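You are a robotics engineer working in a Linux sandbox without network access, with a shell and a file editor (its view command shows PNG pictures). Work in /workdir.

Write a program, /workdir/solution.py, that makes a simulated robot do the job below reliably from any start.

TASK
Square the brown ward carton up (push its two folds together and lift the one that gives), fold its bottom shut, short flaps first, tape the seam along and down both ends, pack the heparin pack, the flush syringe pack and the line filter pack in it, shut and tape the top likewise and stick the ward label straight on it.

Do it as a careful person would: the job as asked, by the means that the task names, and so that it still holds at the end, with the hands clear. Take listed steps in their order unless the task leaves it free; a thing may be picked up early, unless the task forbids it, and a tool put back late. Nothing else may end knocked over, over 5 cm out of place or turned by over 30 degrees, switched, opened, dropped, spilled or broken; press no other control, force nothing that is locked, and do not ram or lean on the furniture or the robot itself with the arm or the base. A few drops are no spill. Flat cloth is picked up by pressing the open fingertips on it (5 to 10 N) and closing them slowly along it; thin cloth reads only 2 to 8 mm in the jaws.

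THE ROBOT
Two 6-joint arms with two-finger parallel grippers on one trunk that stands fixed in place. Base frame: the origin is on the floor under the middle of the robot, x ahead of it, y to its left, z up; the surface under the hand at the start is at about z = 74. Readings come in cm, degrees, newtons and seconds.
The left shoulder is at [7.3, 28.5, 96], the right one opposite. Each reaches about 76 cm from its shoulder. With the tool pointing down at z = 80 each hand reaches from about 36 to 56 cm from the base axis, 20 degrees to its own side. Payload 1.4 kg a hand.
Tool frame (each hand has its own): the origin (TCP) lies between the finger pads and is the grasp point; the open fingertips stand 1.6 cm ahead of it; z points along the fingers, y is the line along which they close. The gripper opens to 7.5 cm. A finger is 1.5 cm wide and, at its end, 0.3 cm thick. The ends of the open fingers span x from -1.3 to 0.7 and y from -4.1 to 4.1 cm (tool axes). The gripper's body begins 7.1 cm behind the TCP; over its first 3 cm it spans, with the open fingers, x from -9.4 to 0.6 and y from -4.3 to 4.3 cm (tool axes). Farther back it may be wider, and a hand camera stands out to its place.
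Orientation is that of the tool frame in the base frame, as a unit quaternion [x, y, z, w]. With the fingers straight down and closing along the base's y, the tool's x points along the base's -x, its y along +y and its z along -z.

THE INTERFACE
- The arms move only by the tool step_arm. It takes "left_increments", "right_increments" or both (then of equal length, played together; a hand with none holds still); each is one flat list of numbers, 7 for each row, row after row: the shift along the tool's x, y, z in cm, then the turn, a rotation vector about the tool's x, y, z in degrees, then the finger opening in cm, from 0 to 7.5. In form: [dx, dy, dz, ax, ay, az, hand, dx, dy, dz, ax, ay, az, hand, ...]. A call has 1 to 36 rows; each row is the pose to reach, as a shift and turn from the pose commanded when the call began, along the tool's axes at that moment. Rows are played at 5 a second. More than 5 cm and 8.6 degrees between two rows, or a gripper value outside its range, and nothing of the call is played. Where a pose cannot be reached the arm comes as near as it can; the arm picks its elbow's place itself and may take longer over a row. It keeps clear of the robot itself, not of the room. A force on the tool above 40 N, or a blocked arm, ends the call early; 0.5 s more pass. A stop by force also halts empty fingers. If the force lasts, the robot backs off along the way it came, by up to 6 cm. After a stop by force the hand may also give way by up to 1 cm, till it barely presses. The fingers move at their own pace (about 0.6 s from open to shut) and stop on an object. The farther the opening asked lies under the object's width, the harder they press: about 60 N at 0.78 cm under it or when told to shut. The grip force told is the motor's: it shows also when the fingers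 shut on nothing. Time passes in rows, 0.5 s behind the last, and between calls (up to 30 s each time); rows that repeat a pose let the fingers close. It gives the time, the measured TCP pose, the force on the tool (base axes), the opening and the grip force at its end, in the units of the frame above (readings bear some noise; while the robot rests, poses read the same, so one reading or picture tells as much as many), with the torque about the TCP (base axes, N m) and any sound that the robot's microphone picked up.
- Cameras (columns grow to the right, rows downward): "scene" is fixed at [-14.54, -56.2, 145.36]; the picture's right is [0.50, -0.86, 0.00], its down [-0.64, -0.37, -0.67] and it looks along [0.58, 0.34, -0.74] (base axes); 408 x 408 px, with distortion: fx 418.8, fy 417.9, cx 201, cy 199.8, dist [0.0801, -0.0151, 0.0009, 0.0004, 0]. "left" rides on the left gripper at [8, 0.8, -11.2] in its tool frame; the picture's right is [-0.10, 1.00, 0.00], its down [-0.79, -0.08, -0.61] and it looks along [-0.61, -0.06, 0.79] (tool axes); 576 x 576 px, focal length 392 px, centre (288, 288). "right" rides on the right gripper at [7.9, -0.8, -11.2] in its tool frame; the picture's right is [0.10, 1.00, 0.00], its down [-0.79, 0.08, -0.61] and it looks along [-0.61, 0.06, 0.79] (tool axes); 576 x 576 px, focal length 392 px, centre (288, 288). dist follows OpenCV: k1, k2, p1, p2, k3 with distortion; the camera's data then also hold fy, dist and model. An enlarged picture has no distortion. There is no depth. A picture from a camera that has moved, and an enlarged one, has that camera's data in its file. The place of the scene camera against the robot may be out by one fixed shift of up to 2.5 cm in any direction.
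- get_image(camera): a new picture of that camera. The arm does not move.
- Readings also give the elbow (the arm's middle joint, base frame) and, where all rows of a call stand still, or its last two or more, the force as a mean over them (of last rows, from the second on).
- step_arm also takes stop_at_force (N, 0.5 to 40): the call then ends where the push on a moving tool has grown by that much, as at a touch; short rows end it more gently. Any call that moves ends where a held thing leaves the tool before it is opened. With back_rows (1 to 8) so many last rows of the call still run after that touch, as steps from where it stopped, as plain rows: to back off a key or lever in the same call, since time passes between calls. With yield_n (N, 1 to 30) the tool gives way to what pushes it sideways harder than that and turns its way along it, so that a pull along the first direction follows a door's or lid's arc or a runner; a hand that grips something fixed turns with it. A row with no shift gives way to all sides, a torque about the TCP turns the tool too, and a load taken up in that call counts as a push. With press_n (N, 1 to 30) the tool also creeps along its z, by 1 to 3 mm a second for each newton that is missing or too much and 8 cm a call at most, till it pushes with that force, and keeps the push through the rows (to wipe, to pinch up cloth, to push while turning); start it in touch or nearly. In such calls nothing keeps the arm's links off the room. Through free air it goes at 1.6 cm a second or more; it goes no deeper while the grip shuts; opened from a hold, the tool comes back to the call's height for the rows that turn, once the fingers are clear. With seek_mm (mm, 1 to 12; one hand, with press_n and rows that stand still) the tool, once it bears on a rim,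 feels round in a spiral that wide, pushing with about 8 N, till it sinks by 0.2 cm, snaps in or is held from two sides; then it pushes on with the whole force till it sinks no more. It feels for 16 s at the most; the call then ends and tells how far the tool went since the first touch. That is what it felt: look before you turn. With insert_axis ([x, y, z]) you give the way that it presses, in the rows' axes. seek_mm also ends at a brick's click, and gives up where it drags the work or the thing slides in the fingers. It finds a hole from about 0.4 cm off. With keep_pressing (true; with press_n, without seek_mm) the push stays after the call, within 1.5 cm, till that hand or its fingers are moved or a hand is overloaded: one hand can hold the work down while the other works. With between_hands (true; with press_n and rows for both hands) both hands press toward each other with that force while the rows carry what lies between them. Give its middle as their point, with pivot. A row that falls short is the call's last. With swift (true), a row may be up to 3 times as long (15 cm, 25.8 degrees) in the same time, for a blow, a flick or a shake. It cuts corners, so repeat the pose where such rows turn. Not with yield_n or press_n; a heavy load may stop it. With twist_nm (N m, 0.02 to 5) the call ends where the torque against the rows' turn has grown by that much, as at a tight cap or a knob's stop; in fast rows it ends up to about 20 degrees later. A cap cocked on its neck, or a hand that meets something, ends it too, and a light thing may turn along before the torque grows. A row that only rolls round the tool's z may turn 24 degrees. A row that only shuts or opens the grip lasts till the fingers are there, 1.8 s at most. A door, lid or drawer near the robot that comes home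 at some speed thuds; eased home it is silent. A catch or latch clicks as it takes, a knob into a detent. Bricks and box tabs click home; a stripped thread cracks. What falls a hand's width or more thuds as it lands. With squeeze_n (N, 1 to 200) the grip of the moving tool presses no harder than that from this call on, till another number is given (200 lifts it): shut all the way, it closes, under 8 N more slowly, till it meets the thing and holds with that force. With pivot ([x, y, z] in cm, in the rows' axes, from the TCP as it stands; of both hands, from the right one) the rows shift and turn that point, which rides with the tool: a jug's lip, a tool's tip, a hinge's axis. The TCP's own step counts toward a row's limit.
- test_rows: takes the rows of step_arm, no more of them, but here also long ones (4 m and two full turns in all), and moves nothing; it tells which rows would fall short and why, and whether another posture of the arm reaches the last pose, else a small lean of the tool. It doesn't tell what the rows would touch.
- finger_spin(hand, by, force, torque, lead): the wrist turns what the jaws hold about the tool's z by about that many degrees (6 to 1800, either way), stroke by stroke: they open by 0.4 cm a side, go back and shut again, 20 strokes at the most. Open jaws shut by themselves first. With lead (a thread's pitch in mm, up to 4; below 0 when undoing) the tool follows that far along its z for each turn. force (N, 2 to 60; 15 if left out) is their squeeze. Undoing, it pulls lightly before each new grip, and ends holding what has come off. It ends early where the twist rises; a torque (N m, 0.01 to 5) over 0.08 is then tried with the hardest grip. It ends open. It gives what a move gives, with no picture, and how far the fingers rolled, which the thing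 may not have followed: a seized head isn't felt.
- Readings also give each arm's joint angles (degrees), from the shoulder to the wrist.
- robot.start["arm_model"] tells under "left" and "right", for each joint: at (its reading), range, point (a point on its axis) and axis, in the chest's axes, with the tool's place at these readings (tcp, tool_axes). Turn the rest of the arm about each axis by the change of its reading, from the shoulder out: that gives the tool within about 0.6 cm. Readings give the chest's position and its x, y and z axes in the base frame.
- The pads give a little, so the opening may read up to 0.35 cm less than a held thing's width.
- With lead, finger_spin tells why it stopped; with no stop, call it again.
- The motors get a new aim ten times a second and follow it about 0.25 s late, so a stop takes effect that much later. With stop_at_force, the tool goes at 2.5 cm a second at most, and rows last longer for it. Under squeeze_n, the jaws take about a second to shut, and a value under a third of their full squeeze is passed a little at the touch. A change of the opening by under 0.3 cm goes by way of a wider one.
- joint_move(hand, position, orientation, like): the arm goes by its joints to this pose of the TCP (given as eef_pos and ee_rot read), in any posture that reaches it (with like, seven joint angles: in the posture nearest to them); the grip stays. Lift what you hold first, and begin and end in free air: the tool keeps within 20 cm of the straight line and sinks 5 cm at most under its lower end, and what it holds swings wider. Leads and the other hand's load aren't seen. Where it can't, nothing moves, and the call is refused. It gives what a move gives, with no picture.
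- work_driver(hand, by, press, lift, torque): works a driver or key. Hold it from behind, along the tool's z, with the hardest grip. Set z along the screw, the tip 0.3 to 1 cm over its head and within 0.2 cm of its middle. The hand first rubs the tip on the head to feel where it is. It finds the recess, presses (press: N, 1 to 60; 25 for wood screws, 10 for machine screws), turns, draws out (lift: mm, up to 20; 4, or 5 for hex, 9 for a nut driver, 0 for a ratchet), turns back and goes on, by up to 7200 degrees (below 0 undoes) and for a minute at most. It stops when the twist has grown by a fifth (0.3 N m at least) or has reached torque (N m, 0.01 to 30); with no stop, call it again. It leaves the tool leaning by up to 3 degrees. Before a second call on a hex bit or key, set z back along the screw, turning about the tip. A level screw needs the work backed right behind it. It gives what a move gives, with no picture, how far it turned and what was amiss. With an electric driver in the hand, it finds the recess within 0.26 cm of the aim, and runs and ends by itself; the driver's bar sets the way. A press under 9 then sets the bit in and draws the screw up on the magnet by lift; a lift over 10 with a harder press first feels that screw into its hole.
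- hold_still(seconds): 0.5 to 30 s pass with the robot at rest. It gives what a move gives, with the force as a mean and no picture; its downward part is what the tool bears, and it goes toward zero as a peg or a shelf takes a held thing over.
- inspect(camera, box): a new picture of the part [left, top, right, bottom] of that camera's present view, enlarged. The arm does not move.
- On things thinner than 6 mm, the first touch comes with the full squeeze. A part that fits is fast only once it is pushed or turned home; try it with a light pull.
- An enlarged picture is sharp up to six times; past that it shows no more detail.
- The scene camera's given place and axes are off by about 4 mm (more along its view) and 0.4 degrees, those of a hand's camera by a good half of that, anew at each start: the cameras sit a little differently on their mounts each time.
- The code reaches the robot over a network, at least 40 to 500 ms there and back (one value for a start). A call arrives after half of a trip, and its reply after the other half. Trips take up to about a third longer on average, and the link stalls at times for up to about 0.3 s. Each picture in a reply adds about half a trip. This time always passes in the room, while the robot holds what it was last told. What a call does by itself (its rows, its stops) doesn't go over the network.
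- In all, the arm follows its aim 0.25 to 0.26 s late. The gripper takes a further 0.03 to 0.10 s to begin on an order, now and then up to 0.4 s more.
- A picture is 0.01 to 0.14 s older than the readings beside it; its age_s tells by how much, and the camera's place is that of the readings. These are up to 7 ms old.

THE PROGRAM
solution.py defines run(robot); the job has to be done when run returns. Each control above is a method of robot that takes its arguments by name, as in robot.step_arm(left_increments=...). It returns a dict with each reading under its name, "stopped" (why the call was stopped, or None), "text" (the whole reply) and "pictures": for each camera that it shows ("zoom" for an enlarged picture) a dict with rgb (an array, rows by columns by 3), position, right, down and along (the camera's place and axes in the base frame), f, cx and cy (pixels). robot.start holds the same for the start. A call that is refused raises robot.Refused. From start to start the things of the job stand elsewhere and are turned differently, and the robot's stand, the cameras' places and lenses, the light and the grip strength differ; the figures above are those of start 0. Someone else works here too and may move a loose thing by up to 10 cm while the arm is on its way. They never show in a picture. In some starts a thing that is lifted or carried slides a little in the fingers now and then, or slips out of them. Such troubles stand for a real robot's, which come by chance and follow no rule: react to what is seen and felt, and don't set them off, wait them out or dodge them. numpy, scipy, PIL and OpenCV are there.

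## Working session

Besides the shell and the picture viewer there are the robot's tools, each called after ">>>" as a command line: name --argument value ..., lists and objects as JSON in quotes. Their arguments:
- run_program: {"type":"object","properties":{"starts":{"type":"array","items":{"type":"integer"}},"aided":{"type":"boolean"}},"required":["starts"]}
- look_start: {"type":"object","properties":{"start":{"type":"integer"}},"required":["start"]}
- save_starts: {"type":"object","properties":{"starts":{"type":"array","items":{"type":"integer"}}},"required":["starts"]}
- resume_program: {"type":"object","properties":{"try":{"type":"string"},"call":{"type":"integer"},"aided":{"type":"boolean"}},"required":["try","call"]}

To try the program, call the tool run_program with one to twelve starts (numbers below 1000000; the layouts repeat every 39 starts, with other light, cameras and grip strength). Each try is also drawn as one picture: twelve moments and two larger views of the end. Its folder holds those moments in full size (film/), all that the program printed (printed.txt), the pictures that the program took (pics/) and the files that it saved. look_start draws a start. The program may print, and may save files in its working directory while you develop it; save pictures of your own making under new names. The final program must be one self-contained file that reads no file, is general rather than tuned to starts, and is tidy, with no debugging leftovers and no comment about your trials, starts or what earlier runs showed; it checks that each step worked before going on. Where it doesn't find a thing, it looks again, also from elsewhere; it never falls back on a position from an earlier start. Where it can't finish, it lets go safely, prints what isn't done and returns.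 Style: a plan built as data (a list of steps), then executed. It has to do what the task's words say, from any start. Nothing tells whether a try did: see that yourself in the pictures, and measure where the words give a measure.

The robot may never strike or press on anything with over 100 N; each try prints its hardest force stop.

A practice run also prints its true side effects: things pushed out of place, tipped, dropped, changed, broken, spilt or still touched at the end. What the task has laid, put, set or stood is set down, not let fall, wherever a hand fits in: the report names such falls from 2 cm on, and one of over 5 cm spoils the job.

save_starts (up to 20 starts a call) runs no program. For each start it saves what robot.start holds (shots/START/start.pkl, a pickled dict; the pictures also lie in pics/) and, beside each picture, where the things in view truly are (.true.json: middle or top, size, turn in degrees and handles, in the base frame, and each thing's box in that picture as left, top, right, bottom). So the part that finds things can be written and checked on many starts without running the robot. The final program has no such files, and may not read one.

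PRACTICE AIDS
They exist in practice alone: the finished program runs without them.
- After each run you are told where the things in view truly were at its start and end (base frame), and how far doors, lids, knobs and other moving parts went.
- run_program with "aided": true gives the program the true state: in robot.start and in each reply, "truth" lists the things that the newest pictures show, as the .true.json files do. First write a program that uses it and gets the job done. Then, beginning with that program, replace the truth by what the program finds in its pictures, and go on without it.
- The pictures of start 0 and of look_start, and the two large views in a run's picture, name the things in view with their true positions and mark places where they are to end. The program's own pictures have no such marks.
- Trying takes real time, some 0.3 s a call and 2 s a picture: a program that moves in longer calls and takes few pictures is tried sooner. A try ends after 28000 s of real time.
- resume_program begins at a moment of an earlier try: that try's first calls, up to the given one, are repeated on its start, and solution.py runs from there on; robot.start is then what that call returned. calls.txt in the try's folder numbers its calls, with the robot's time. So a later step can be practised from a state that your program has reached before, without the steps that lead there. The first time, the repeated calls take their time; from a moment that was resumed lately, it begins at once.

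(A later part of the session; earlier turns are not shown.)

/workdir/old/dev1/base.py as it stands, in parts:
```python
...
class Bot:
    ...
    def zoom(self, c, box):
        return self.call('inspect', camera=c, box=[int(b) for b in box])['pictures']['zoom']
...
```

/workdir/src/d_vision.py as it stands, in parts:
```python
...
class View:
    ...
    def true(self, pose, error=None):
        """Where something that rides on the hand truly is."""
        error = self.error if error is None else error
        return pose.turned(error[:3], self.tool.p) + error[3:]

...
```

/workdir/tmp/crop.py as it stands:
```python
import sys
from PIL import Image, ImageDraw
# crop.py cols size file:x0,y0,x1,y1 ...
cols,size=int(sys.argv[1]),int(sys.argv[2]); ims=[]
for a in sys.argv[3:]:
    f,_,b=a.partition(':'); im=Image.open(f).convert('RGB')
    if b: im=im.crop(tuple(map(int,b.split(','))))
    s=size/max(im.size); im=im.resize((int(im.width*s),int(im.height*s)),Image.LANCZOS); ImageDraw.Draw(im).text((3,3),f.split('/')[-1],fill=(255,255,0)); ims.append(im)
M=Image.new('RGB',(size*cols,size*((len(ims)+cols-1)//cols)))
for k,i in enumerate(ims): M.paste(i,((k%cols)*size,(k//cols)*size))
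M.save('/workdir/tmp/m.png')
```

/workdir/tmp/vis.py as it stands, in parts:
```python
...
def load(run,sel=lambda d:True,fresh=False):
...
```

```bash
cd /workdir; cat src/h_square.py; cat old/dev1/l2.py
```

```text
# ---------------------------------------------------------------- making room, and squaring the carton up

BODY = Box(Pose(Z * 2), (25, 19, 4)).balls()
FOOTPRINT = np.vstack([BODY, [(x, 9.5 * cos(a), 12.5 + 9.5 * sin(a), 3) for x in (-9, -3, 3, 9) for a in range(0, 360, 30)]])
WORK_ROOM = np.array([(-16, 0, 8, 4), (-18, 0, 15, 6), (-18, 0, 22, 6), (17, 0, 7, 4), (20, 0, 13, 6)], float)
TURN_ROOM = np.array([(-17, 0, 11, 5), (-24, 7, 14, 7), (20, 0, 13, 6)], float)
DWELL = 24  # rows for which a fold is held, so that it springs back less
LOWER_TIP = np.array([-0.3, -OPEN / 2, 1.6])
HOOK = axes(heading(-98, -48), x=heading(-8))


def hooking(flat, y, z):
    """The open left hand with its lower fingertip at the short bottom flap of the flat carton."""
    return flat @ placing(np.array([7, y, z]), HOOK, LOWER_TIP)


def on_flap(bend):
    """The left hand on that flap, seen from the flap's wall: x along the wall from its crease, y toward the flap, z outward."""
    return Pose([3.5, 5.3, 0], turn(X * bend)) @ Pose([0, 6.5, 0], axes(heading(-98), x=X))


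ALOFT = placing(np.array([44, -6, 107.0]), turn(Z * 50) @ turn(X * 10), on_flap(25).p)


def rolled(angle):
    return ALOFT @ Pose(ZERO, turn(Y * angle)) @ on_flap(np.interp(angle, (0, 90), (25, 12)))


def standing(site):
    """The left hand on the flap of the carton that stands at this site."""
    return site @ Pose([11, -7.5, 12.6], np.column_stack([Y, Z, X])) @ on_flap(26)


class Squarer(Slider):
    def packs_near(self, balls, margin=1.0):
        packs = [name for name in PACKS if name in self.places]
        return [name for name in packs if Obstacles({name: self.things[name + ' 0']}).nearest(balls)[0] < margin]

    def choose_sites(self):
        """Where the carton is to stand for taping, and where for being turned over and packed: in good reach and clear of what stays."""
        fixed, gun = Obstacles(self.things, ('pack', 'flat carton', 'gun')), Obstacles({key: self.things[key] for key in self.things if 'gun' in key})
        gauge = self.gauge('left', 2, ('pack', 'flat carton', 'gun', 'arm'))

        def cost(place, body, ends, farthest):
            frame = foot(place)
            body, ends = carried(frame, body), carried(frame, ends)
            room = min(fixed.nearest(body)[0] - 1, fixed.nearest(ends)[0], gun.nearest(body)[0] - 1, self.desk.margin(body[:, :3]).min() + 2)
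            left, right = np.hypot(*(frame.at(X * 11) - shoulder('left'))[:2]), np.hypot(*(frame.p - shoulder('right'))[:2])
            return (max(0, 2 - room) * 2 + max(0, left - farthest) * 0.8 + max(0, 34 - right) * 0.8 + max(0, right - 38) * 0.6
                    + len(self.packs_near(body)) * 0.15)

        def for_taping(place):
            return cost(place, BODY, WORK_ROOM, 53.5) + np.hypot(place[0] - 41, place[1] + 24) * 0.1 + abs(place[2] - 124) * 0.15

        def for_turning(place):
            return cost(place, FOOTPRINT, TURN_ROOM, 57) + np.hypot(*(place - self.site)[:2]) * 0.1 + abs(place[2] - 108) * 0.05

        def for_twisting(place):
            carton = Carton([*place, 0, 0, 0, 0, 0], ON_BOTTOM)
            _, last, grips = PINCHES['outer']
            room = max(gauge([carton.flap('outer', fold) @ grip for fold in (last, 50, 0)])[0] for _, grip in grips)
            return for_turning(place) + max(0, 1.5 - room) * 3

        spots = list(product(np.arange(32, 49, 1.5), np.arange(-36, -5, 1.5)))
        self.site = min((np.r_[spot, yaw] for spot in spots for yaw in (120, 124, 128)), key=for_taping)
        self.turn_site = min(sorted((np.r_[spot, yaw] for spot in spots for yaw in (90, 96, 102, 108, 114)), key=for_turning)[:80], key=for_twisting)
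        print('   sites', self.site, self.turn_site, round(for_taping(self.site), 1), round(for_turning(self.turn_site), 1), round(for_twisting(self.turn_site), 1))  #dev

    def claim(self):
        """Balls that fill what the carton needs at its sites."""
        return np.vstack([carried(foot(self.site), BODY), carried(foot(self.turn_site), np.vstack([FOOTPRINT, TURN_ROOM]))])

    def hook_keys(self, flat):
        return [hooking(flat, 14.1, 1), hooking(flat, 8.2, 3.5), hooking(flat, 15, 9)]

    def choose_bench(self, chosen):
        """Where the flat carton has to lie for the left hand to get at its flap: where it is, else as chosen before, else anew."""
        here = self.places['flat carton']
        gauge = self.gauge('left', OPEN, ('pack', 'flat carton', 'table', 'arm'))
        if gauge(self.hook_keys(foot(here)))[0] > 0.9:
            return here
        if chosen is not None and np.hypot(*(chosen - here)[:2]) > 3:
            return chosen
        fixed, best = Obstacles(self.things, ('pack', 'flat carton')), (np.inf, None)
        for shift in sorted(product(range(-10, 19, 2), range(-20, 21, 2), range(-64, 33, 8)), key=lambda s: np.hypot(s[0], s[1]) + abs(s[2]) * 0.4):
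            cost, flat = (np.hypot(*shift[:2]) + abs(shift[2]) * 0.4) * 0.1, foot(here + shift)
            if cost > best[0]:
                break
            room = min(gauge(self.hook_keys(flat), 1)[0], self.desk.margin(flat.p) - 8)
            if room > 1:
                balls = carried(flat, BALLS['flat carton'])
                room = min(room, fixed.nearest(balls)[0] + 1)
                best = min(best, (cost + max(0, 2.2 - room) * 2 + 0.5 * len(self.packs_near(balls)), tuple(here + shift)))
        if best[1] is None:
            raise Trouble('there is no place to square the carton')
        return np.array(best[1])

    def make_room(self):
        self.choose_sites()
        chosen = None
        for _ in range(7):
            chosen = self.choose_bench(chosen)
            here, bench = foot(self.places['flat carton']), foot(chosen)
            frames = [here.toward(bench, share) for share in np.linspace(0, 1, 12)]
            moving = max(here.gap(bench)) > 0.1
            zones = [self.claim()] + [arm_balls('left', pose, OPEN) for pose in self.hook_keys(bench)]
            zones += [carried(frame, BALLS['flat carton']) for frame in frames[5::2] if moving]
            print('   bench', bench.p[:2], round(bench.yaw), moving)  #dev
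            if self.clear_packs(np.vstack(zones)):
                continue
            if not moving:
                return
            self.slide('flat carton', frames, 8)
        raise Trouble('the flat carton does not slide to where it can be squared')

    def clear_packs(self, zone):
        """Slides the packs out of the zone, and to where they can be fetched once the carton stands. True, if any had to move."""
        carton = Carton([*self.turn_site, 0, 0, 0, 0, 0], ON_BOTTOM).boxes()

        def fit(name):
            def accept(frame, slack):
                return (Obstacles({name: parts_of(name, frame)[0][1]}).nearest(zone)[0] > 0.8 + 1.7 * slack
                        and self.slide_choice(name, [frame], extra=carton)[2] > 0.6 + 0.8 * slack)
            return accept

        amiss = [name for name in PACKS if not fit(name)(foot(self.places[name]), 0)]
        for name in sorted(amiss, key=lambda name: -self.desk.frame.local(self.middle(name))[1]):
            self.shift_until(name, fit(name))
        return bool(amiss)

    def pin(self):
        """Finds the flat carton anew and pins it down with the right hand. Returns its frame and the right hand's pose."""
        for _ in range(3):
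            self.rest('right')
            self.arrive('left', hooking(foot(self.places['flat carton']), 17, 8), OPEN)
            if self.locate('flat carton', 'left', self.look('left')) < 1.5:
                break
            self.make_room()
        flat = foot(self.places['flat carton'])
        self.travel('left', hooking(flat, 16, 7), OPEN)
        ways = postures('right', flat.p, range(-45, 46, 15), (50, 60, 70, 80), pitch=80) + postures('right', flat.p, (0,), (90,), range(-90, 91, 30))
        choices = [(cost + abs(x - 7) * 0.1 + abs(y + 2) * 0.1, placing(flat.at(x, y, 0.9), R, TIP)) for x in (7, 3, -1) for y in (-2, -5) for cost, R in ways]
        hands = np.vstack([arm_balls('left', pose, OPEN) for pose in self.hook_keys(flat)])
        pin = self.choose('right', choices, lambda pose: [pose + Z * 0.5, pose + Z * 4], opening=OPEN, skip=('flat carton', 'table'), other=hands, enough=1.6)
        self.arrive('right', pin + Z * 4, OPEN)
        self.move('right', pin + Z, pushing('right', pin, -Z * 16), speed=1)
        print('   pin', flat.local(pin.at(TIP)))  #dev
        return flat, pin

    def nudge_flap(self, flat, height):
        """Presses the fingertip against the flap's edge and carries it up, so that it stays a little raised. False, if it met no edge."""
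        def on_edge(bend, force):
            pose = hooking(flat, 5.3 + 7.1 * cos(bend), height + 7.1 * sin(bend))
            return pushing('left', pose, flat.R @ turn(X * bend) @ [0, -force, min(3, bend / 6)], LOWER_TIP)

        for y in (13.9, 13.2):
            self.move('left', hooking(flat, y, height), speed=0.6)
            self.settle('left', within=0.05)
        self.move('left', hooking(flat, 12.3, height), on_edge(0, 3), speed=0.4)
        tip = flat.local(self.pose('left').at(LOWER_TIP))
        truth('edge', round(height, 2), tip)  #dev
        met = tip[1] > 12
        if met:
            self.move('left', *[on_edge(bend, 5 - bend / 16) for bend in range(4, 41, 6)], speed=0.5)
            peek(self, 'nudged', flat.local(self.pose('left').at(LOWER_TIP)))  #dev
        self.move('left', hooking(flat, 15, self.command['left'].at(LOWER_TIP)[2] - TABLE + 0.5), speed=1)
        return met

    def pinch_flap(self, flat, floor):
        """Hooks the raised flap up and shuts the fingers on it. Returns their opening."""
        self.move('left', hooking(flat, 14.2, floor + 1.3), speed=1.5)
        self.settle('left', tries=1)
        self.move('left', *[hooking(flat, 5.3 + r * cos(a), floor + 1.3 + r * sin(a)) for a, r in ((0, 6.4), (15, 5.6), (30, 4.8), (42, 3.9))], speed=0.5)
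        start = self.command['left']
        self.play({'left': [(start @ Pose(Y * -3.6 * k / 8), OPEN * (1 - k / 8)) for k in range(1, 9)]}, squeeze_n=20)
        width = self.grip('left', 0)
        peek(self, 'pinched', round(width, 2))  #dev
        return width

    def take_flap(self):
        """The right hand pins the carton while the left one feels for the upper flap's edge, from above, and pinches that flap."""
        heights = list(np.arange(1.0, 0.2, -0.12))
        while heights:
            flat, pin = self.pin()
            self.move('left', hooking(flat, 14.2, 1.2), speed=2)
            self.settle('left', tries=1)
            floor = -self.touch('left', hooking(flat, 14.2, 0), -Z, LOWER_TIP)
            self.move('left', hooking(flat, 14.2, floor + 1.5))
            print('   floor', round(floor, 2))  #dev
            while heights and not self.nudge_flap(flat, floor + heights.pop(0)):
                pass
            held = 0.1 < self.pinch_flap(flat, floor) < 0.52
            if not held:
                self.move('left', self.command['left'], self.command['left'] @ Pose(Z * -7), opening=3, speed=1.5, rows=3)
            self.move('right', pin + Z * 3, pin + Z * 7)
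            if held:
                return
        raise Trouble('the flap of the flat carton could not be pinched')

    def square(self):
        flat = foot(self.places['flat carton'])
        self.rest('right')
        self.put('flat carton', None)
        under = max(0, 19 - flat.at(-18.5, 12.6, 0)[0])
        lifted = self.command['left'].turned(flat.R[:, 1] * -14, flat.at(X * -18.5)) + flat.R[:, 0] * min(12, under / cos(flat.yaw))
        self.move('left', self.command['left'].turned(flat.R[:, 1] * -14, flat.at(X * -18.5)), lifted, lifted + Z * 8, speed=1.5, spin=3)
        self.move('left', rolled(0), speed=2, spin=4)
        peek(self, 'aloft', ALOFT.at(7.5, 0, 0), ALOFT.at(-11, 0, 0))  #dev
        stop = placing(ALOFT.at(-18, 3, 0), pointing(30, 50), TIP)
        self.travel('right', stop + Z * 6, 0)
        self.move('right', stop, speed=1.5)
        for angles in ((20, 45, 70, 90), (147,) * DWELL, (75,)):
            self.move('left', *map(rolled, angles), spin=5)
            peek(self, 'rolled', angles[-1])  #dev
        self.move('right', stop + Z * 4, post('right', -30, 28, 110, 52))
        self.rest('right')
        site = foot(self.site) @ level(0, 3, 0, -9)
        over = standing(site) + (Z * 6 + site.R[:, 0] * 4)
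        self.move('left', rolled(75).toward(over, 0.5) + Z * 4, over, speed=2, spin=5)
        peek(self, 'hanging', site.at(11, 0, 12.6), site.at(-11, 0, 12.6))  #dev
        self.move('left', standing(site) + Z * 1.5, standing(site) - Z * 0.3, speed=1)
        peek(self, 'down')  #dev
        self.play({'left': [(self.command['left'], opening) for opening in (1, 1, 1.6, 1.6, 2.5, 2.5, 4, 4)]})
        self.move('left', self.command['left'] @ Pose(Z * -6))
        self.stand(Carton([*self.site, -6, -22, 0, 0, 0], ON_FLAPS))
        self.find_carton()
def trial(b):
    t=b.T['ward label']; L=level(*t['centre'],t['yaw']); b.things=others(b); b.things.pop('ward label')
    def st(tag,size=22):
        look(b,'right'); szoom(b,b.pose('right').p+L.R[:,1]*3,size); t=b.T['ward label']; print('#',b.n,tag,b.pose('right').p,t['centre'],t['yaw'],t['tilt'],t['size'],b.force('right'),b.width('right'))
    P=Pose(L.at(2.7,-4.9,.3),pointing(8,20,-90)); print(inverse('right',P))
    d=heading(8)
    b.travel('right',P-d*5,3); b.settle('right',P-d*5); st('before')
    b.move('right',b.command['right']+d*5,speed=1); b.settle('right',P,tries=1); st('at')
    b.grip('right',0); st('shut')
    b.move('right',b.command['right']+(Z*2-L.R[:,1]*.5),speed=.5); st('lift')
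    b.move('right',b.command['right']+(Z*3-L.R[:,1]*2),speed=.5); st('lift2')
    b.move('right',b.command['right']+(Z*2-L.R[:,1]*6-d*4),speed=1); st('free')
    at,u,v=b.flat()
    Q=Pose([52,-28,84],pointing(-5,20,-90)); b.move('right',Q+Z*6,Q,speed=2); st('over')
    Q=Pose([55,-28,80],pointing(-5,25,-90)); b.move('right',Q,speed=1); st('low')
    b.move('right',Q-Z*3.3,speed=.5); st('down')
    b.move('right',b.command['right']+Z*.3,opening=1,rows=3); b.move('right',b.command['right']-d*4,speed=.5); st('out')
    b.move('right',b.command['right']+(Z*6-d*3),speed=1); st('away')
```

```bash
cd /workdir; ls runs/074_start22 runs/074_start22/film; ls runs | head -90 | tr '\n' ' '; grep -l "ward label" runs/*/printed.txt | head -3; grep -n "^# *[0-9]* *before\|shut\b" runs/0[0-3]*/printed.txt | grep -i "81\.[0-9]" | head -5; python3 - <<'E'
import json,glob
f=sorted(glob.glob('shots/22/pics/*.true.json'))
for x in f:
    d=json.load(open(x))
    for t in (d if isinstance(d,list) else d.get('things',d)):
        if 'label' in t['name']: print(x,t)
E
```

```text
runs/074_start22:
calls.txt
film
film.png
pics
printed.txt
solution.py
state_207_9.pkl
state_251_10.pkl
state_260_11.pkl
state_276_12.pkl
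state_359_13.pkl
state_390_14.pkl
state_399_15.pkl
state_412_16.pkl
views.pkl

runs/074_start22/film:
00_172s.png
01_222s.png
02_277s.png
03_368s.png
04_467s.png
05_539s.png
06_629s.png
07_704s.png
08_805s.png
09_874s.png
10_995s.png
11_1046s.png
003_start17 004_start2 005_start2 006_start19 007_start19 008_start9 009_start9 010_start9 011_start9 012_start17 013_start17 014_start17 015_start17 016_start9 017_start9 018_start22 019_start22 020_start22 021_start22 022_start22 023_start22 024_start22 025_start22 026_start22 027_start22 028_start22 029_start22 030_start22 031_start22 032_start22 033_start22 034_start22 035_start22 036_start22 037_start22 038_start22 039_start22 040_start22 041_start22 042_start22 043_start22 044_start22 045_start22 046_start22 047_start22 048_start22 049_start22 050_start13 050_start27 050_start4 051_start21 051_start22 051_start9 052_start0 052_start13 052_start17 052_start27 052_start36 052_start7 053_start22 054_start17 054_start22 054_start7 055_start17 055_start22 055_start7 056_start17 056_start22 057_start22 058_start17 058_start22 058_start7 059_start22 059_start7 060_start22 060_start27 061_start22 061_start27 062_start22 062_start27 063_start22 064_start0 065_start22 066_start22 067_start22 068_start22 068_start27 069_start22 070_start22 071_start22 runs/004_start2/printed.txt
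runs/048_start22/printed.txt
runs/055_start17/printed.txt
shots/22/pics/000_left.true.json {'name': 'ward label', 'centre': [79.2, -13.8, 81.5], 'size': [7.6, 11.4, 0.0], 'yaw': -128.0, 'tilt': 0, 'foot_top_z': [81.4, 81.6]}
shots/22/pics/000_right.true.json {'name': 'ward label', 'centre': [79.2, -13.8, 81.5], 'size': [7.6, 11.4, 0.0], 'yaw': -128.0, 'tilt': 0, 'foot_top_z': [81.4, 81.6], 'box': [331, 455, 366, 466]}
shots/22/pics/000_scene.true.json {'name': 'ward label', 'centre': [79.2, -13.8, 81.5], 'size': [7.6, 11.4, 0.0], 'yaw': -128.0, 'tilt': 0, 'foot_top_z': [81.4, 81.6], 'box': [167, 109, 205, 131]}
```

View /workdir/runs/074_start22/film.png

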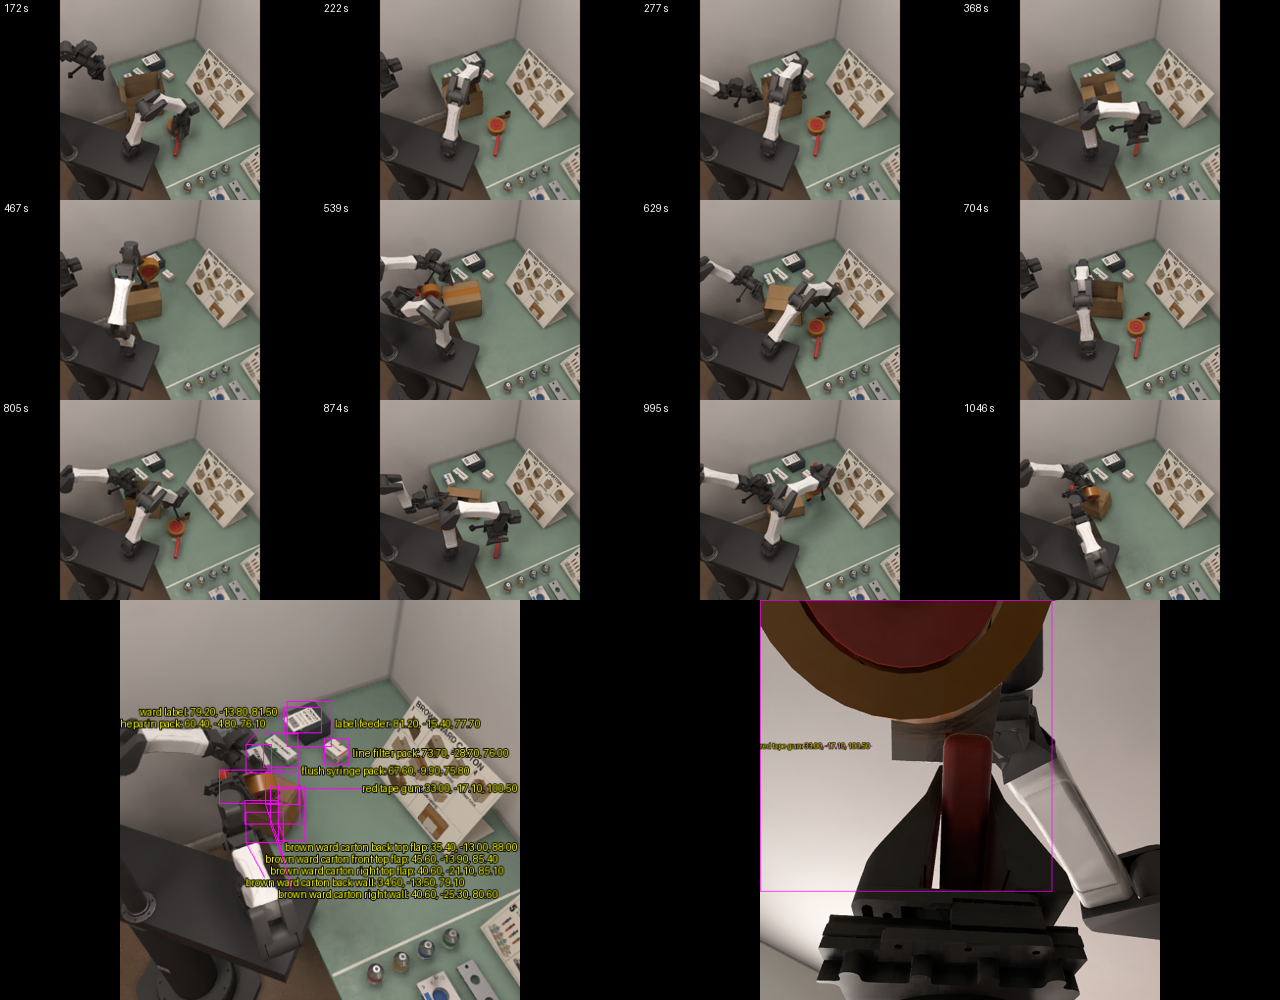

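```bash
cd /workdir; grep -l "L.at(2.7,-4.9" runs/*/solution.py; ls tmp/*.png | head -50; R=$(dirname $(grep -l "L.at(2.7,-4.9" runs/*/solution.py | tail -1)); cat $R/printed.txt | cut -c1-250; ls $R/pics | grep png | tr '\n' ' '
```

```text
runs/049_start22/solution.py
tmp/m.png
tmp/m2.png
tmp/m3.png
(array([ 20.48,  72.25,  65.16, -26.97, 101.72, -85.67]), np.float64(32.33020737613195))
# 5 before [ 68.77 -13.58  81.82] [79.2, -13.8, 81.5] -128.0 0 [7.6, 11.4, 0.0] [ 0.1 -0.2 -0.2] 3.02
# 9 at [ 73.66 -12.91  81.8 ] [79.2, -13.8, 81.5] -128.0 0 [7.6, 11.4, 0.0] [-2.2 -0.4  1. ] 3.02
# 12 shut [ 74.08 -12.85  83.11] [79.6, -13.7, 82.5] -126.0 15 [7.6, 11.4, 0.0] [-2.63 -0.39  3.29] 0.02
# 15 lift [ 73.31 -12.69  83.61] [78.9, -13.8, 82.7] -125.0 18 [7.6, 11.4, 0.0] [ 2.7  0.6 -1.9] 0.02
# 18 lift2 [ 71.73 -11.27  86.54] [76.8, -12.5, 84.2] -125.0 26 [7.6, 11.4, 0.0] [ 2.   0.2 -1.5] 0.02
# 21 free [62.9  -8.21 88.24] [67.6, -9.5, 85.2] -124.0 33 [7.6, 11.4, 0.0] [ 1.2  0.7 -0.7] 0.02
# 24 over [ 51.84 -27.97  83.9 ] [56.1, -30.0, 81.1] -138.0 33 [7.6, 11.4, 0.0] [-0.3 -0.3  0.4] 0.02
# 27 low [ 54.96 -28.01  80.3 ] [59.4, -30.1, 77.8] -137.0 30 [7.6, 11.4, 0.0] [-1.5  0.2  1.1] 0.02
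# 30 down [ 55.11 -27.96  76.95] [60.2, -29.9, 76.3] -137.0 20 [7.6, 11.4, 0.0] [-1.4  0.3  2.2] 0.02
# 34 out [ 50.97 -28.52  76.81] [56.0, -30.6, 76.0] -137.0 9 [7.6, 11.4, 0.0] [ 0.2 -0.3 -0.4] 1.02
# 37 away [ 48.2  -28.9   83.05] [52.1, -31.0, 79.5] -135.0 36 [7.6, 11.4, 0.0] [ 0.6 -1.1 -2.4] 1.02
000_left.png 000_right.png 000_scene.png 005_right.png 006_zoom.png 009_right.png 010_zoom.png 013_right.png 014_zoom.png 016_right.png 017_zoom.png 020_right.png 021_zoom.png 024_right.png 025_zoom.png 027_right.png 028_zoom.png 031_right.png 032_zoom.png 034_right.png 035_zoom.png 039_right.png 040_zoom.png 043_right.png 044_zoom.png 
```

```bash
cd /workdir; P=runs/049_start22/pics; python3 tmp/crop.py 4 400 $P/005_right.png $P/006_zoom.png $P/009_right.png $P/013_right.png $P/014_zoom.png $P/024_right.png $P/025_zoom.png $P/028_zoom.png $P/034_right.png $P/035_zoom.png $P/044_zoom.png runs/086_start22/pics/448_right.png:200,200,576,576
```

```text
(no output)
```

View /workdir/tmp/m.png

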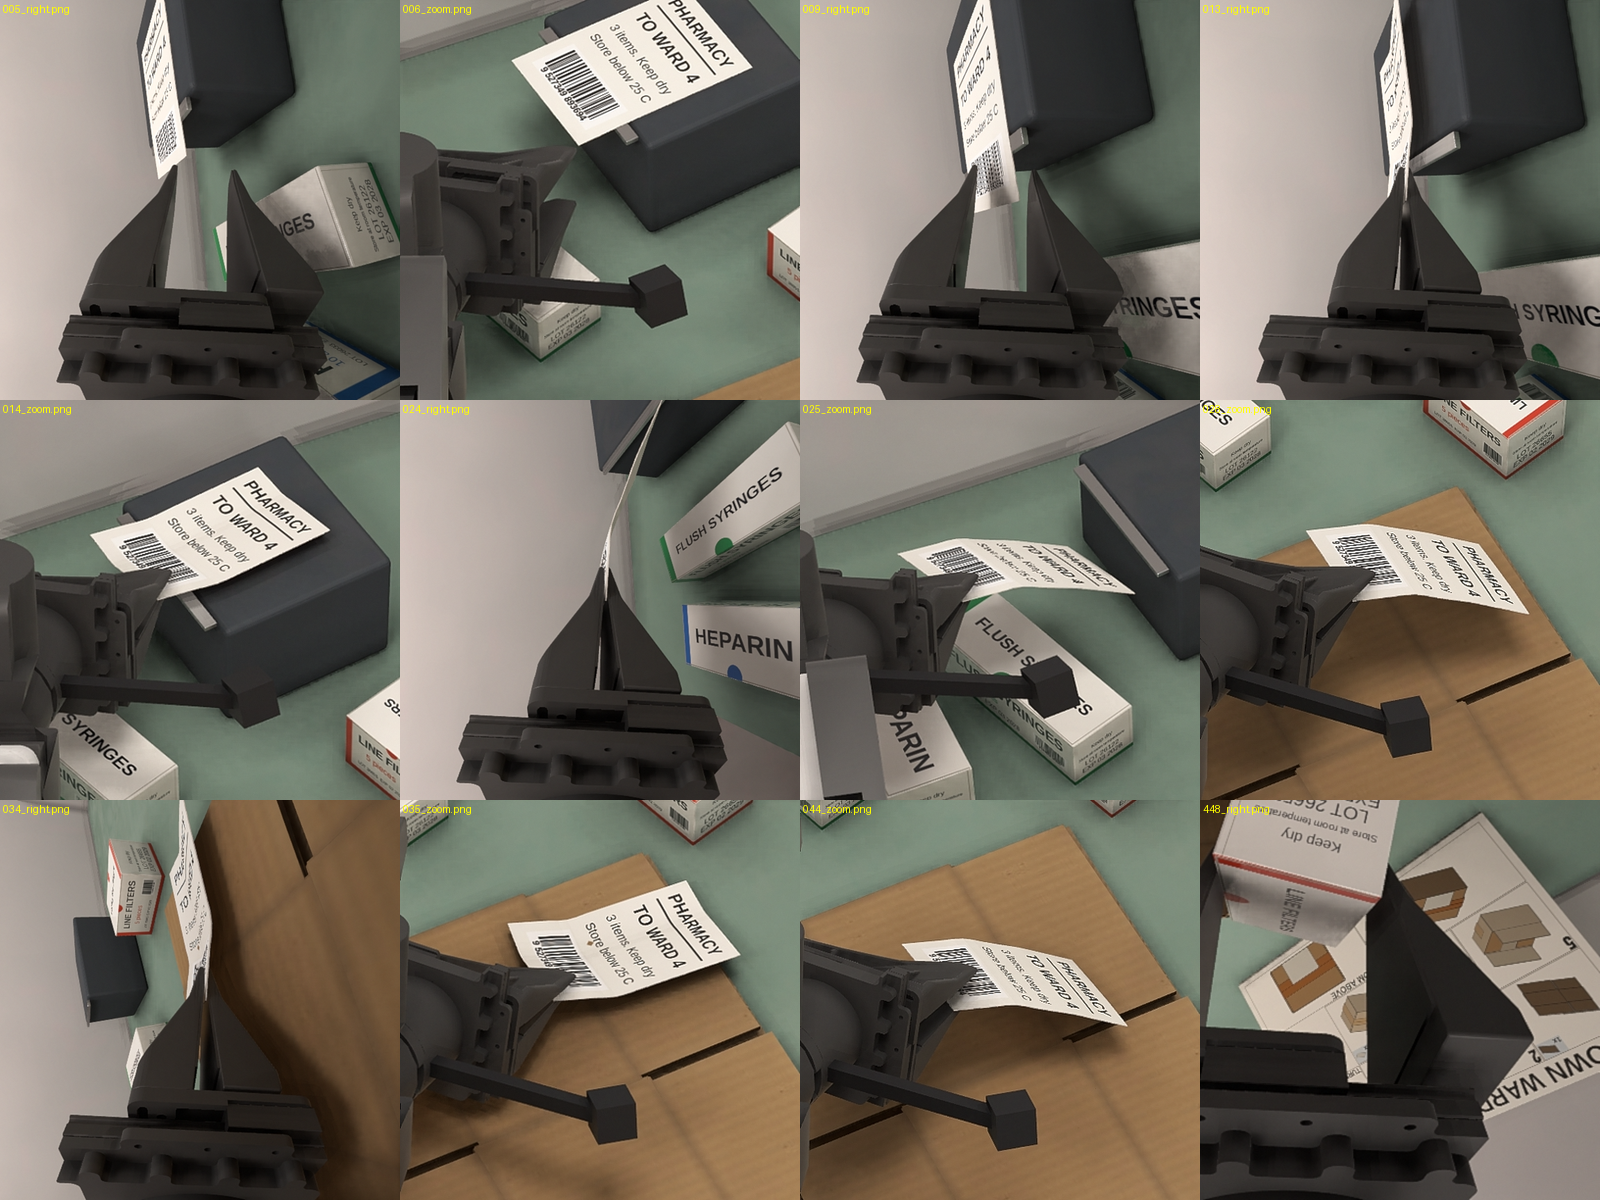

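```bash
cd /workdir; for r in runs/00[1-9]* runs/01*; do n=$(ls $r/pics 2>/dev/null | grep -c "zoom.png"); echo -n "$r:$n "; done; echo; ls . old old/* | head -80
```

```text
runs/003_start17:0 runs/004_start2:1 runs/005_start2:11 runs/006_start19:6 runs/007_start19:0 runs/008_start9:0 runs/009_start9:6 runs/010_start9:6 runs/011_start9:10 runs/012_start17:10 runs/013_start17:0 runs/014_start17:10 runs/015_start17:14 runs/016_start9:3 runs/017_start9:0 runs/018_start22:0 runs/019_start22:4 
.:
__pycache__
data.pkl
dev
old
pics
runs
shots
solution.py
src
start0
tmp
views.pkl

old:
dev1
src1
src2

old/dev1:
base.py
build.sh
dry.py
e1.py
e2.py
e3.py
e4.py
e5.py
e6.py
e7.py
e8.py
e9.py
f1.py
f2.py
f3.py
f4.py
f5.py
f6.py
f7.py
f8.py
flip.py
fold.py
fold2.py
fold3.py
g1.py
g2.py
g3.py
gun.py
kin.py
kin0.py
l1.py
l2.py
lab.py
mk.sh
p1.py
p2.py
p3.py
s1.py
s2.py
s3.py
s4.py
t1.py
t2.py
t3.py
t4.py
twist.py
v1.py
v2.py

old/src1:
a_geometry.py
b_driver.py
c_room.py
d_vision.py

old/src2:
a_geometry.py
b_driver.py
c_room.py
d_vision.py
```

```bash
cd /workdir; ls runs/004_start2/pics runs/005_start2/pics | grep zoom.png; python3 tmp/crop.py 2 800 $(ls runs/004_start2/pics/*zoom.png) $(ls runs/005_start2/pics/*zoom.png | head -1)
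```

```text
001_zoom.png
003_zoom.png
004_zoom.png
005_zoom.png
006_zoom.png
008_zoom.png
011_zoom.png
015_zoom.png
019_zoom.png
022_zoom.png
026_zoom.png
031_zoom.png
```

View /workdir/tmp/m.png

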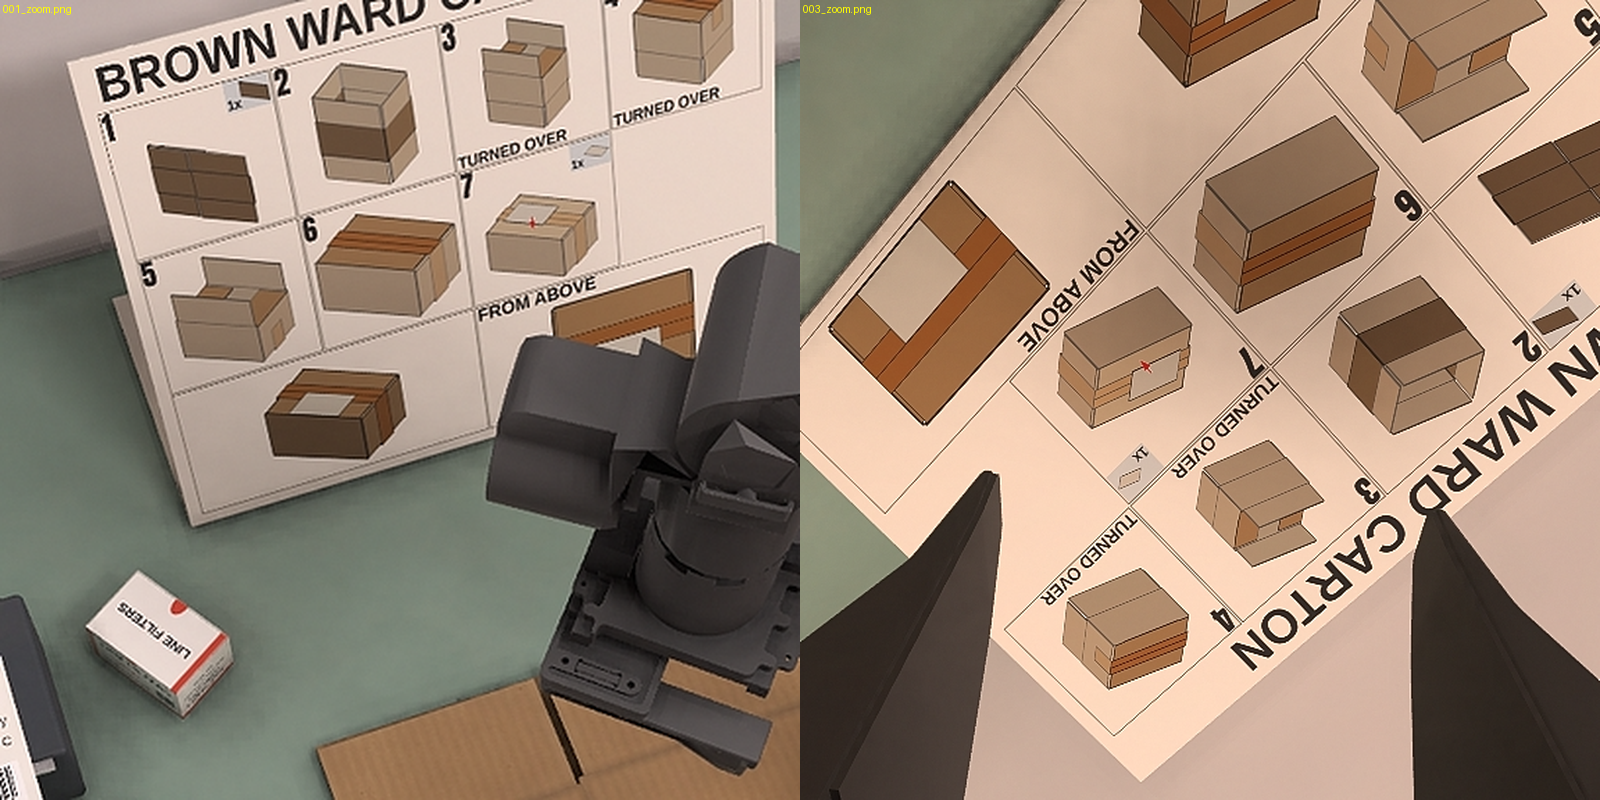

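```bash
cd /workdir; cat tmp/vis.py tmp/env.py dev/dry.py dev/fake.py
```

```text
exec(open('/workdir/tmp/env.py').read())
import glob,json
from PIL import Image
def load(run,sel=lambda d:True,fresh=False):
    D=pickle.load(open(run+'/views.pkl','rb')); fs=[f for f in sorted(glob.glob(run+'/pics/*.png')) if '/000_' not in f and ('left' in f or 'right' in f)][-len(D):]
    for d,f in zip(D,fs): d['file']=f
    D=[d for d in D if sel(d)]; V=[]; tables={}; cal=Calibration()
    for d in D:
        h=d['hand']; fs=[d['file']]
        pic=dict(d['pic'],rgb=np.array(Image.open(fs[0]).convert('RGB')))
        if not fresh: cal=Calibration(); cal.offset,cal.doubt=d['cal']; tables=d['tables']
        v=View(pic,h,Pose(*d['read']),d['width'],d['other'],cal,tables); v.rec=d; v.T=d['T']; v.cal=cal; V.append(v)
    return V
COL=dict(table=(0,160,0),card=(200,140,60),white=(255,255,255),tape=(255,200,0),red=(255,0,0),green=(0,255,200),blue=(0,0,255))
def classes(v):
    im=np.zeros(v.rgb.shape)+90*(1-v.colour['dark'][...,None])
    for k,c in COL.items(): a=v.colour[k][...,None]; im=im*(1-a)+a*np.array(c)
    im[v.open<.5]=(120,0,120); return im.astype(np.uint8)
def overlay(v,parts,marks=True,col=(0,255,255)):
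    im=v.rgb.copy()
    for c,b in parts:
        o=v.outline(b.corners())
        if o is not None: cv2.polylines(im,[np.int32(o*16)],True,col,1,cv2.LINE_AA,4)
    if marks:
        for m in edge_marks(v,parts,4): cv2.circle(im,(int(m[5]),int(m[6])),1,(255,0,0) if m[7]==0 else (0,0,255) if m[8] else (255,255,0),-1)
    return im
def sheet(ims,cols=4,size=300,out='tmp/m.png'):
    ims=[cv2.resize(i,(size,size),interpolation=cv2.INTER_AREA) for i in ims]; ims+=[ims[0]*0]*(-len(ims)%cols)
    Image.fromarray(np.vstack([np.hstack(ims[k:k+cols]) for k in range(0,len(ims),cols)])).save(out)

def truthplace(T,name):
    if name=='flat carton':
        a=np.array(T['left wall']['centre']); k=np.array(T['back wall']['centre']); return np.array([*((a*15+k*22)/37)[:2],bearing(a-k)])
    t=T[{'tape gun':'red tape gun'}.get(name,name)]; return np.array([*t['centre'][:2],t['yaw']])
def miss(T,name,p):
    try: d=np.array(p)-truthplace(T,name)
    except KeyError: return None
    d[2]=wrap(d[2],360 if name in('tape gun','ward label') else 180); return d.round(1)
import sys,pickle,os
os.chdir('/workdir')
import glob as _g
exec(''.join(open(f).read() for f in sorted(_g.glob('src/*.py'))))
np.set_printoptions(precision=2, suppress=True, linewidth=190)
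"""kinematic dry run with the truth in place of vision: python3 dev/dry.py [-v] START..."""
import sys,pickle,io,contextlib,os
os.chdir('/workdir'); exec(open('solution.py').read())
LAY=pickle.load(open('tmp/lay.pkl','rb'))
class Fake:
    class Refused(Exception): pass
    def __init__(s,n):
        s.start=pickle.load(open(f'shots/{n}/start.pkl','rb')); s.n=0; s.msgs=[]
        s.P={h:forward(h,np.delete(s.start[h+'_joint angles'],2))[0] for h in SIDE}; s.g={h:7.5 for h in SIDE}
    def reply(s):
        r={'text':'t: 0','stopped':None,'pictures':{}}
        for h in SIDE: r.update({h+'_eef_pos':s.P[h].p,h+'_joint angles':np.insert(inverse(h,s.P[h])[0],2,0),h+'_gripper_width':max(s.g[h],getattr(s,'floor',0)*(h=='right')*(len(s.job.load[h])>0)),h+'_ft_force':np.zeros(3),h+'_ft_torque':np.zeros(3)})
        return r
    def step_arm(s,**k):
        s.n+=1; rows={h:np.reshape(k[h+'_increments'],(-1,7)) for h in SIDE if h+'_increments' in k}; P0=dict(s.P); worst={}
        W=Obstacles({**TRUNK,**s.job.things,'table':Box(Pose([40,0,69]),(200,200,8))},('flat','carton','what may')+('gun',)*(sys._getframe(4).f_code.co_name in('grip','move')))
        for i in range(len(next(iter(rows.values())))):
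            for h,r in rows.items():
                P=P0[h]@Pose(r[i,:3],turn(r[i,3:6])); d,a=P.gap(s.P[h]); s.P[h]=P; s.g[h]=r[i,6]
                c={'reach':inverse(h,P)[1]/5-.3,'row':min(5-d,8.6-a)}
                B=s.job.balls(h,P,r[i,6]); tip=np.linalg.norm(B[:,:3]-P.p,axis=1)<2+r[i,6]/2
                g,n=W.nearest(B[~tip]); c[n]=g
                c['arm']=between(B,arm_balls(OTHER[h],s.P[OTHER[h]],s.g[OTHER[h]]))-2
                for n,v in c.items():
                    if v<min(0,worst.get((h,n),0)): worst[h,n]=v
        if worst:
            st=[f for f in traceback.extract_stack() if f.name not in('call','play','move','step_arm','travel','arrive')][-1]
            s.msgs.append(f'{st.name}:{st.lineno} '+', '.join(f'{h[0]} {n} {v:.1f}' for (h,n),v in worst.items()))
        return s.reply()
    def other(s,**k): s.n+=1; return s.reply()
    get_image=inspect=hold_still=other
def peek(*a,**k): pass
truth=carton_miss=gun_miss=peek
def snapshot(job,k): pickle.dump(({a:b for a,b in job.__dict__.items() if a!='robot'},job.robot.P,job.robot.g),open(f'tmp/dry/{n}_{k}.pkl','wb'))
FROM,TO=int(os.environ.get('FROM',0)),int(os.environ.get('TO',99))
exec(open('dev/fake.py').read())
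verbose='-v' in sys.argv
for n in [int(a) for a in sys.argv[1:] if a!='-v'] or [n for n in LAY if FULL(LAY[n])]:
    f=Fake(n); f.job=Dry(f); f.job.truth=LAY[n]; out=io.StringIO(); t=time.time(); LOG['n']=0
    if FROM:
        if not os.path.exists(f'tmp/dry/{n}_{FROM}.pkl'): print(n,'no state'); continue
        d,f.P,f.g=pickle.load(open(f'tmp/dry/{n}_{FROM}.pkl','rb')); f.job.__dict__.update(d)
    with contextlib.redirect_stdout(sys.stdout if verbose else out): drive(f.job,STEPS_DEV[:TO],FROM)
    L=out.getvalue().splitlines(); keep=[l.strip()[:150] for l in L if 'TROUBLE' in l or (os.environ.get('SHOW') and any(w in l for w in os.environ['SHOW'].split(',')))]
    print(n,getattr(f.job,'site',''),f.n,getattr(f,'tests',0),f'{time.time()-t:.0f}s',sum('slide' in l for l in L),'|'.join(keep),'|'.join(dict.fromkeys(f.msgs))[:400],flush=True)
def FULL(T): return all(k in T for k in ('left wall','back wall','red tape gun','carton leaflet'))
Fake.test_rows=lambda s,**k:(setattr(s,'tests',getattr(s,'tests',0)+1),{'text':''})[1]
class Dry(Job):
    def survey(s):
        T=s.truth; a=np.array(T['left wall']['centre']); k=np.array(T['back wall']['centre'])
        s.put('flat carton',[*((a*15+k*22)/37)[:2],bearing(a-k)])
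        for n in list(SHAPES)[1:]: t=T[{'tape gun':'red tape gun'}.get(n,n)]; s.put(n,[*t['centre'][:2],t['yaw']])
        D=s.desk=object.__new__(Desk); lf=T['carton leaflet']; D.yaw=-45 if lf['yaw']+90<-20 else 0; D.frame=level(0,0,TABLE,D.yaw)
        c=D.frame.local(s.middle('flat carton')); D.front,D.back,D.left=c[0]-20,c[0]+52,max(D.frame.local(s.middle(n))[1] for n in s.places)+11
        D.boxes={'left wall':Box(D.frame@Pose([0,D.left+21,50]),(400,40,100)),'back wall':Box(D.frame@Pose([D.back+21,0,50]),(40,400,100)),
                 'leaflet':Box(level(*lf['centre'][:2],TABLE,lf['yaw']+90)@Pose(X*-9.65,turn(Y*20))@Pose([8,0,10]),(16,43,37))}
        D.border=D.frame.local(carried(foot(s.places['tape gun']),BALLS['tape gun'])[:,:3])[:,1].min()-7
        s.things.update({**D.boxes,'other work':Box(D.frame@Pose([60,D.border-30,0]),(200,60,18))})
        s.rest('right','left')
    def look(s,*h): return [None]
    def locate(s,*a,**k): return 0
    def find_carton(s,*a,**k):
        for h in SIDE: s.watch(h,s.carton.frame.at(0,0,-1),44,55)
    def touch(s,hand,pose,way,at=TIP): s.move(hand,pose+way*.2); return 0
    def grip(s,hand,opening,squeeze=200):
        Job.grip(s,hand,opening,squeeze); f=traceback.extract_stack()[-2].name
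        w=sys._getframe(1).f_locals.get('width')
        if f=='take' and not opening: s.robot.floor=w; s.reading['right_gripper_width']=w
        elif hand=='right': s.robot.floor=0
        return {'pinch_flap':.25,'twist':.3,'take':sys._getframe(1).f_locals.get('width')}.get(f,opening)
    def check_gun(s): s.watch('left', s.carton.frame.at(0, 0, 7), 42, 35); return True
    def roll(s,way,drift):
        for x,z,t,*f in way: s.move('right',s.upright(x,z,t),speed=1,spin=5)
        return ['rip']
    def tape_lies(s):
        s.find_carton(); s.watch('left', s.carton.frame.at(9, 0, -2), 28, facing=s.carton.frame.R[:, 0]); return True
    def see_carton(s,*a,**k): return 0
    def lies_packed(s,*a,**k): return True
    def holds(s,*a): return True
    def nudge_flap(s,*a): Job.nudge_flap(s,*a); return True
INK=dict(table=(112,135,118),card=(170,125,80),tape=(190,120,40),red=(185,55,50),white=(215,208,200),dark=(35,38,42),pack=(215,208,200),green=(40,140,90),blue=(50,90,180))
def render(f,hand):
    s=SIDE[hand]; C=f.P[hand]@Pose([8,.8*s,-11.2],axes(unit([-.61,-.06*s,.79]),x=unit([-.10*s,1,0])))
    v=object.__new__(View); v.eye=C; v.focal=392.; v.centre=np.array([288.,288]); W=f.world; D=W.desk
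    im=np.zeros((576,576,3),np.uint8); im[:]=(60,45,35)
    def draw(b,ink):
        o=v.outline(b.corners())
        if o is not None: cv2.fillConvexPoly(im,np.int32(np.clip(o,-2e4,2e4)*16),ink,cv2.LINE_AA,4)
    draw(Box(D.frame@Pose([(D.front+D.back)/2,D.left-80,-.05]),(D.back-D.front,160,.1)),INK['table'])
    for b in D.boxes.values(): draw(b,INK['white']) if b is not D.boxes['leaflet'] else draw(Box(b.pose@Pose([-8,0,4]),(.1,42,28)),INK['white'])
    J=f.job; places=J.places if J.desk and len(J.places)>=1 and 'other work' in J.things and LOG['step']!='survey' else W.places; parts=[]
    for n,p in places.items():
        parts+=[(q,0) for q in parts_of(n,p)]
        if n in PACKS: z=PACKS[n][1]; parts.append(((PACKS[n][0],Box(foot(p)@Pose([0,1.5,z[2]]),(z[0],1.5,.02))),-6))
    if J.carton: parts+=[(q,0) for q in J.carton.parts()]
    if len(J.load['right'])>60: parts+=[(q,-30) for q in parts_of(GUN,f.P['right']@J.hold.inverse())]
    parts+=[(('dark',b),0) for b in TRUNK.values()]
    for k,((c,b),bias) in enumerate(sorted(parts,key=lambda q:-np.linalg.norm(q[0][1].pose.p-C.p)-q[1]+3*q[0][1].pose.p[2]*(q[0][0]!='card'))): draw(b,tuple(int(x*(1-.06*(k%3))) for x in INK[c]))
    return dict(rgb=im,position=C.p,right=C.R[:,0],down=C.R[:,1],along=C.R[:,2],f=392.,cx=288.,cy=288.)
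if '-r' in sys.argv:
    sys.argv.remove('-r'); Truthful=Dry
    class Dry(Job):
        touch=Truthful.touch; grip=Truthful.grip; nudge_flap=Truthful.nudge_flap; holds=Truthful.holds; roll=Truthful.roll
    def get_image(f,camera):
        if not hasattr(f,'world'):
            f.world=Truthful(f); f.world.truth=f.job.truth; f.world.rest=lambda *a:0; f.world.survey()
        r=f.other(); r['pictures']={camera:render(f,camera)}; return r
    Fake.get_image=get_image
    _gi=get_image; SHOTS=[]
    def get_image(f,camera):
        r=_gi(f,camera); SHOTS.append(r['pictures'][camera]['rgb']); pickle.dump(SHOTS[-24:],open('tmp/shots.pkl','wb')); return r
    Fake.get_image=get_image
```

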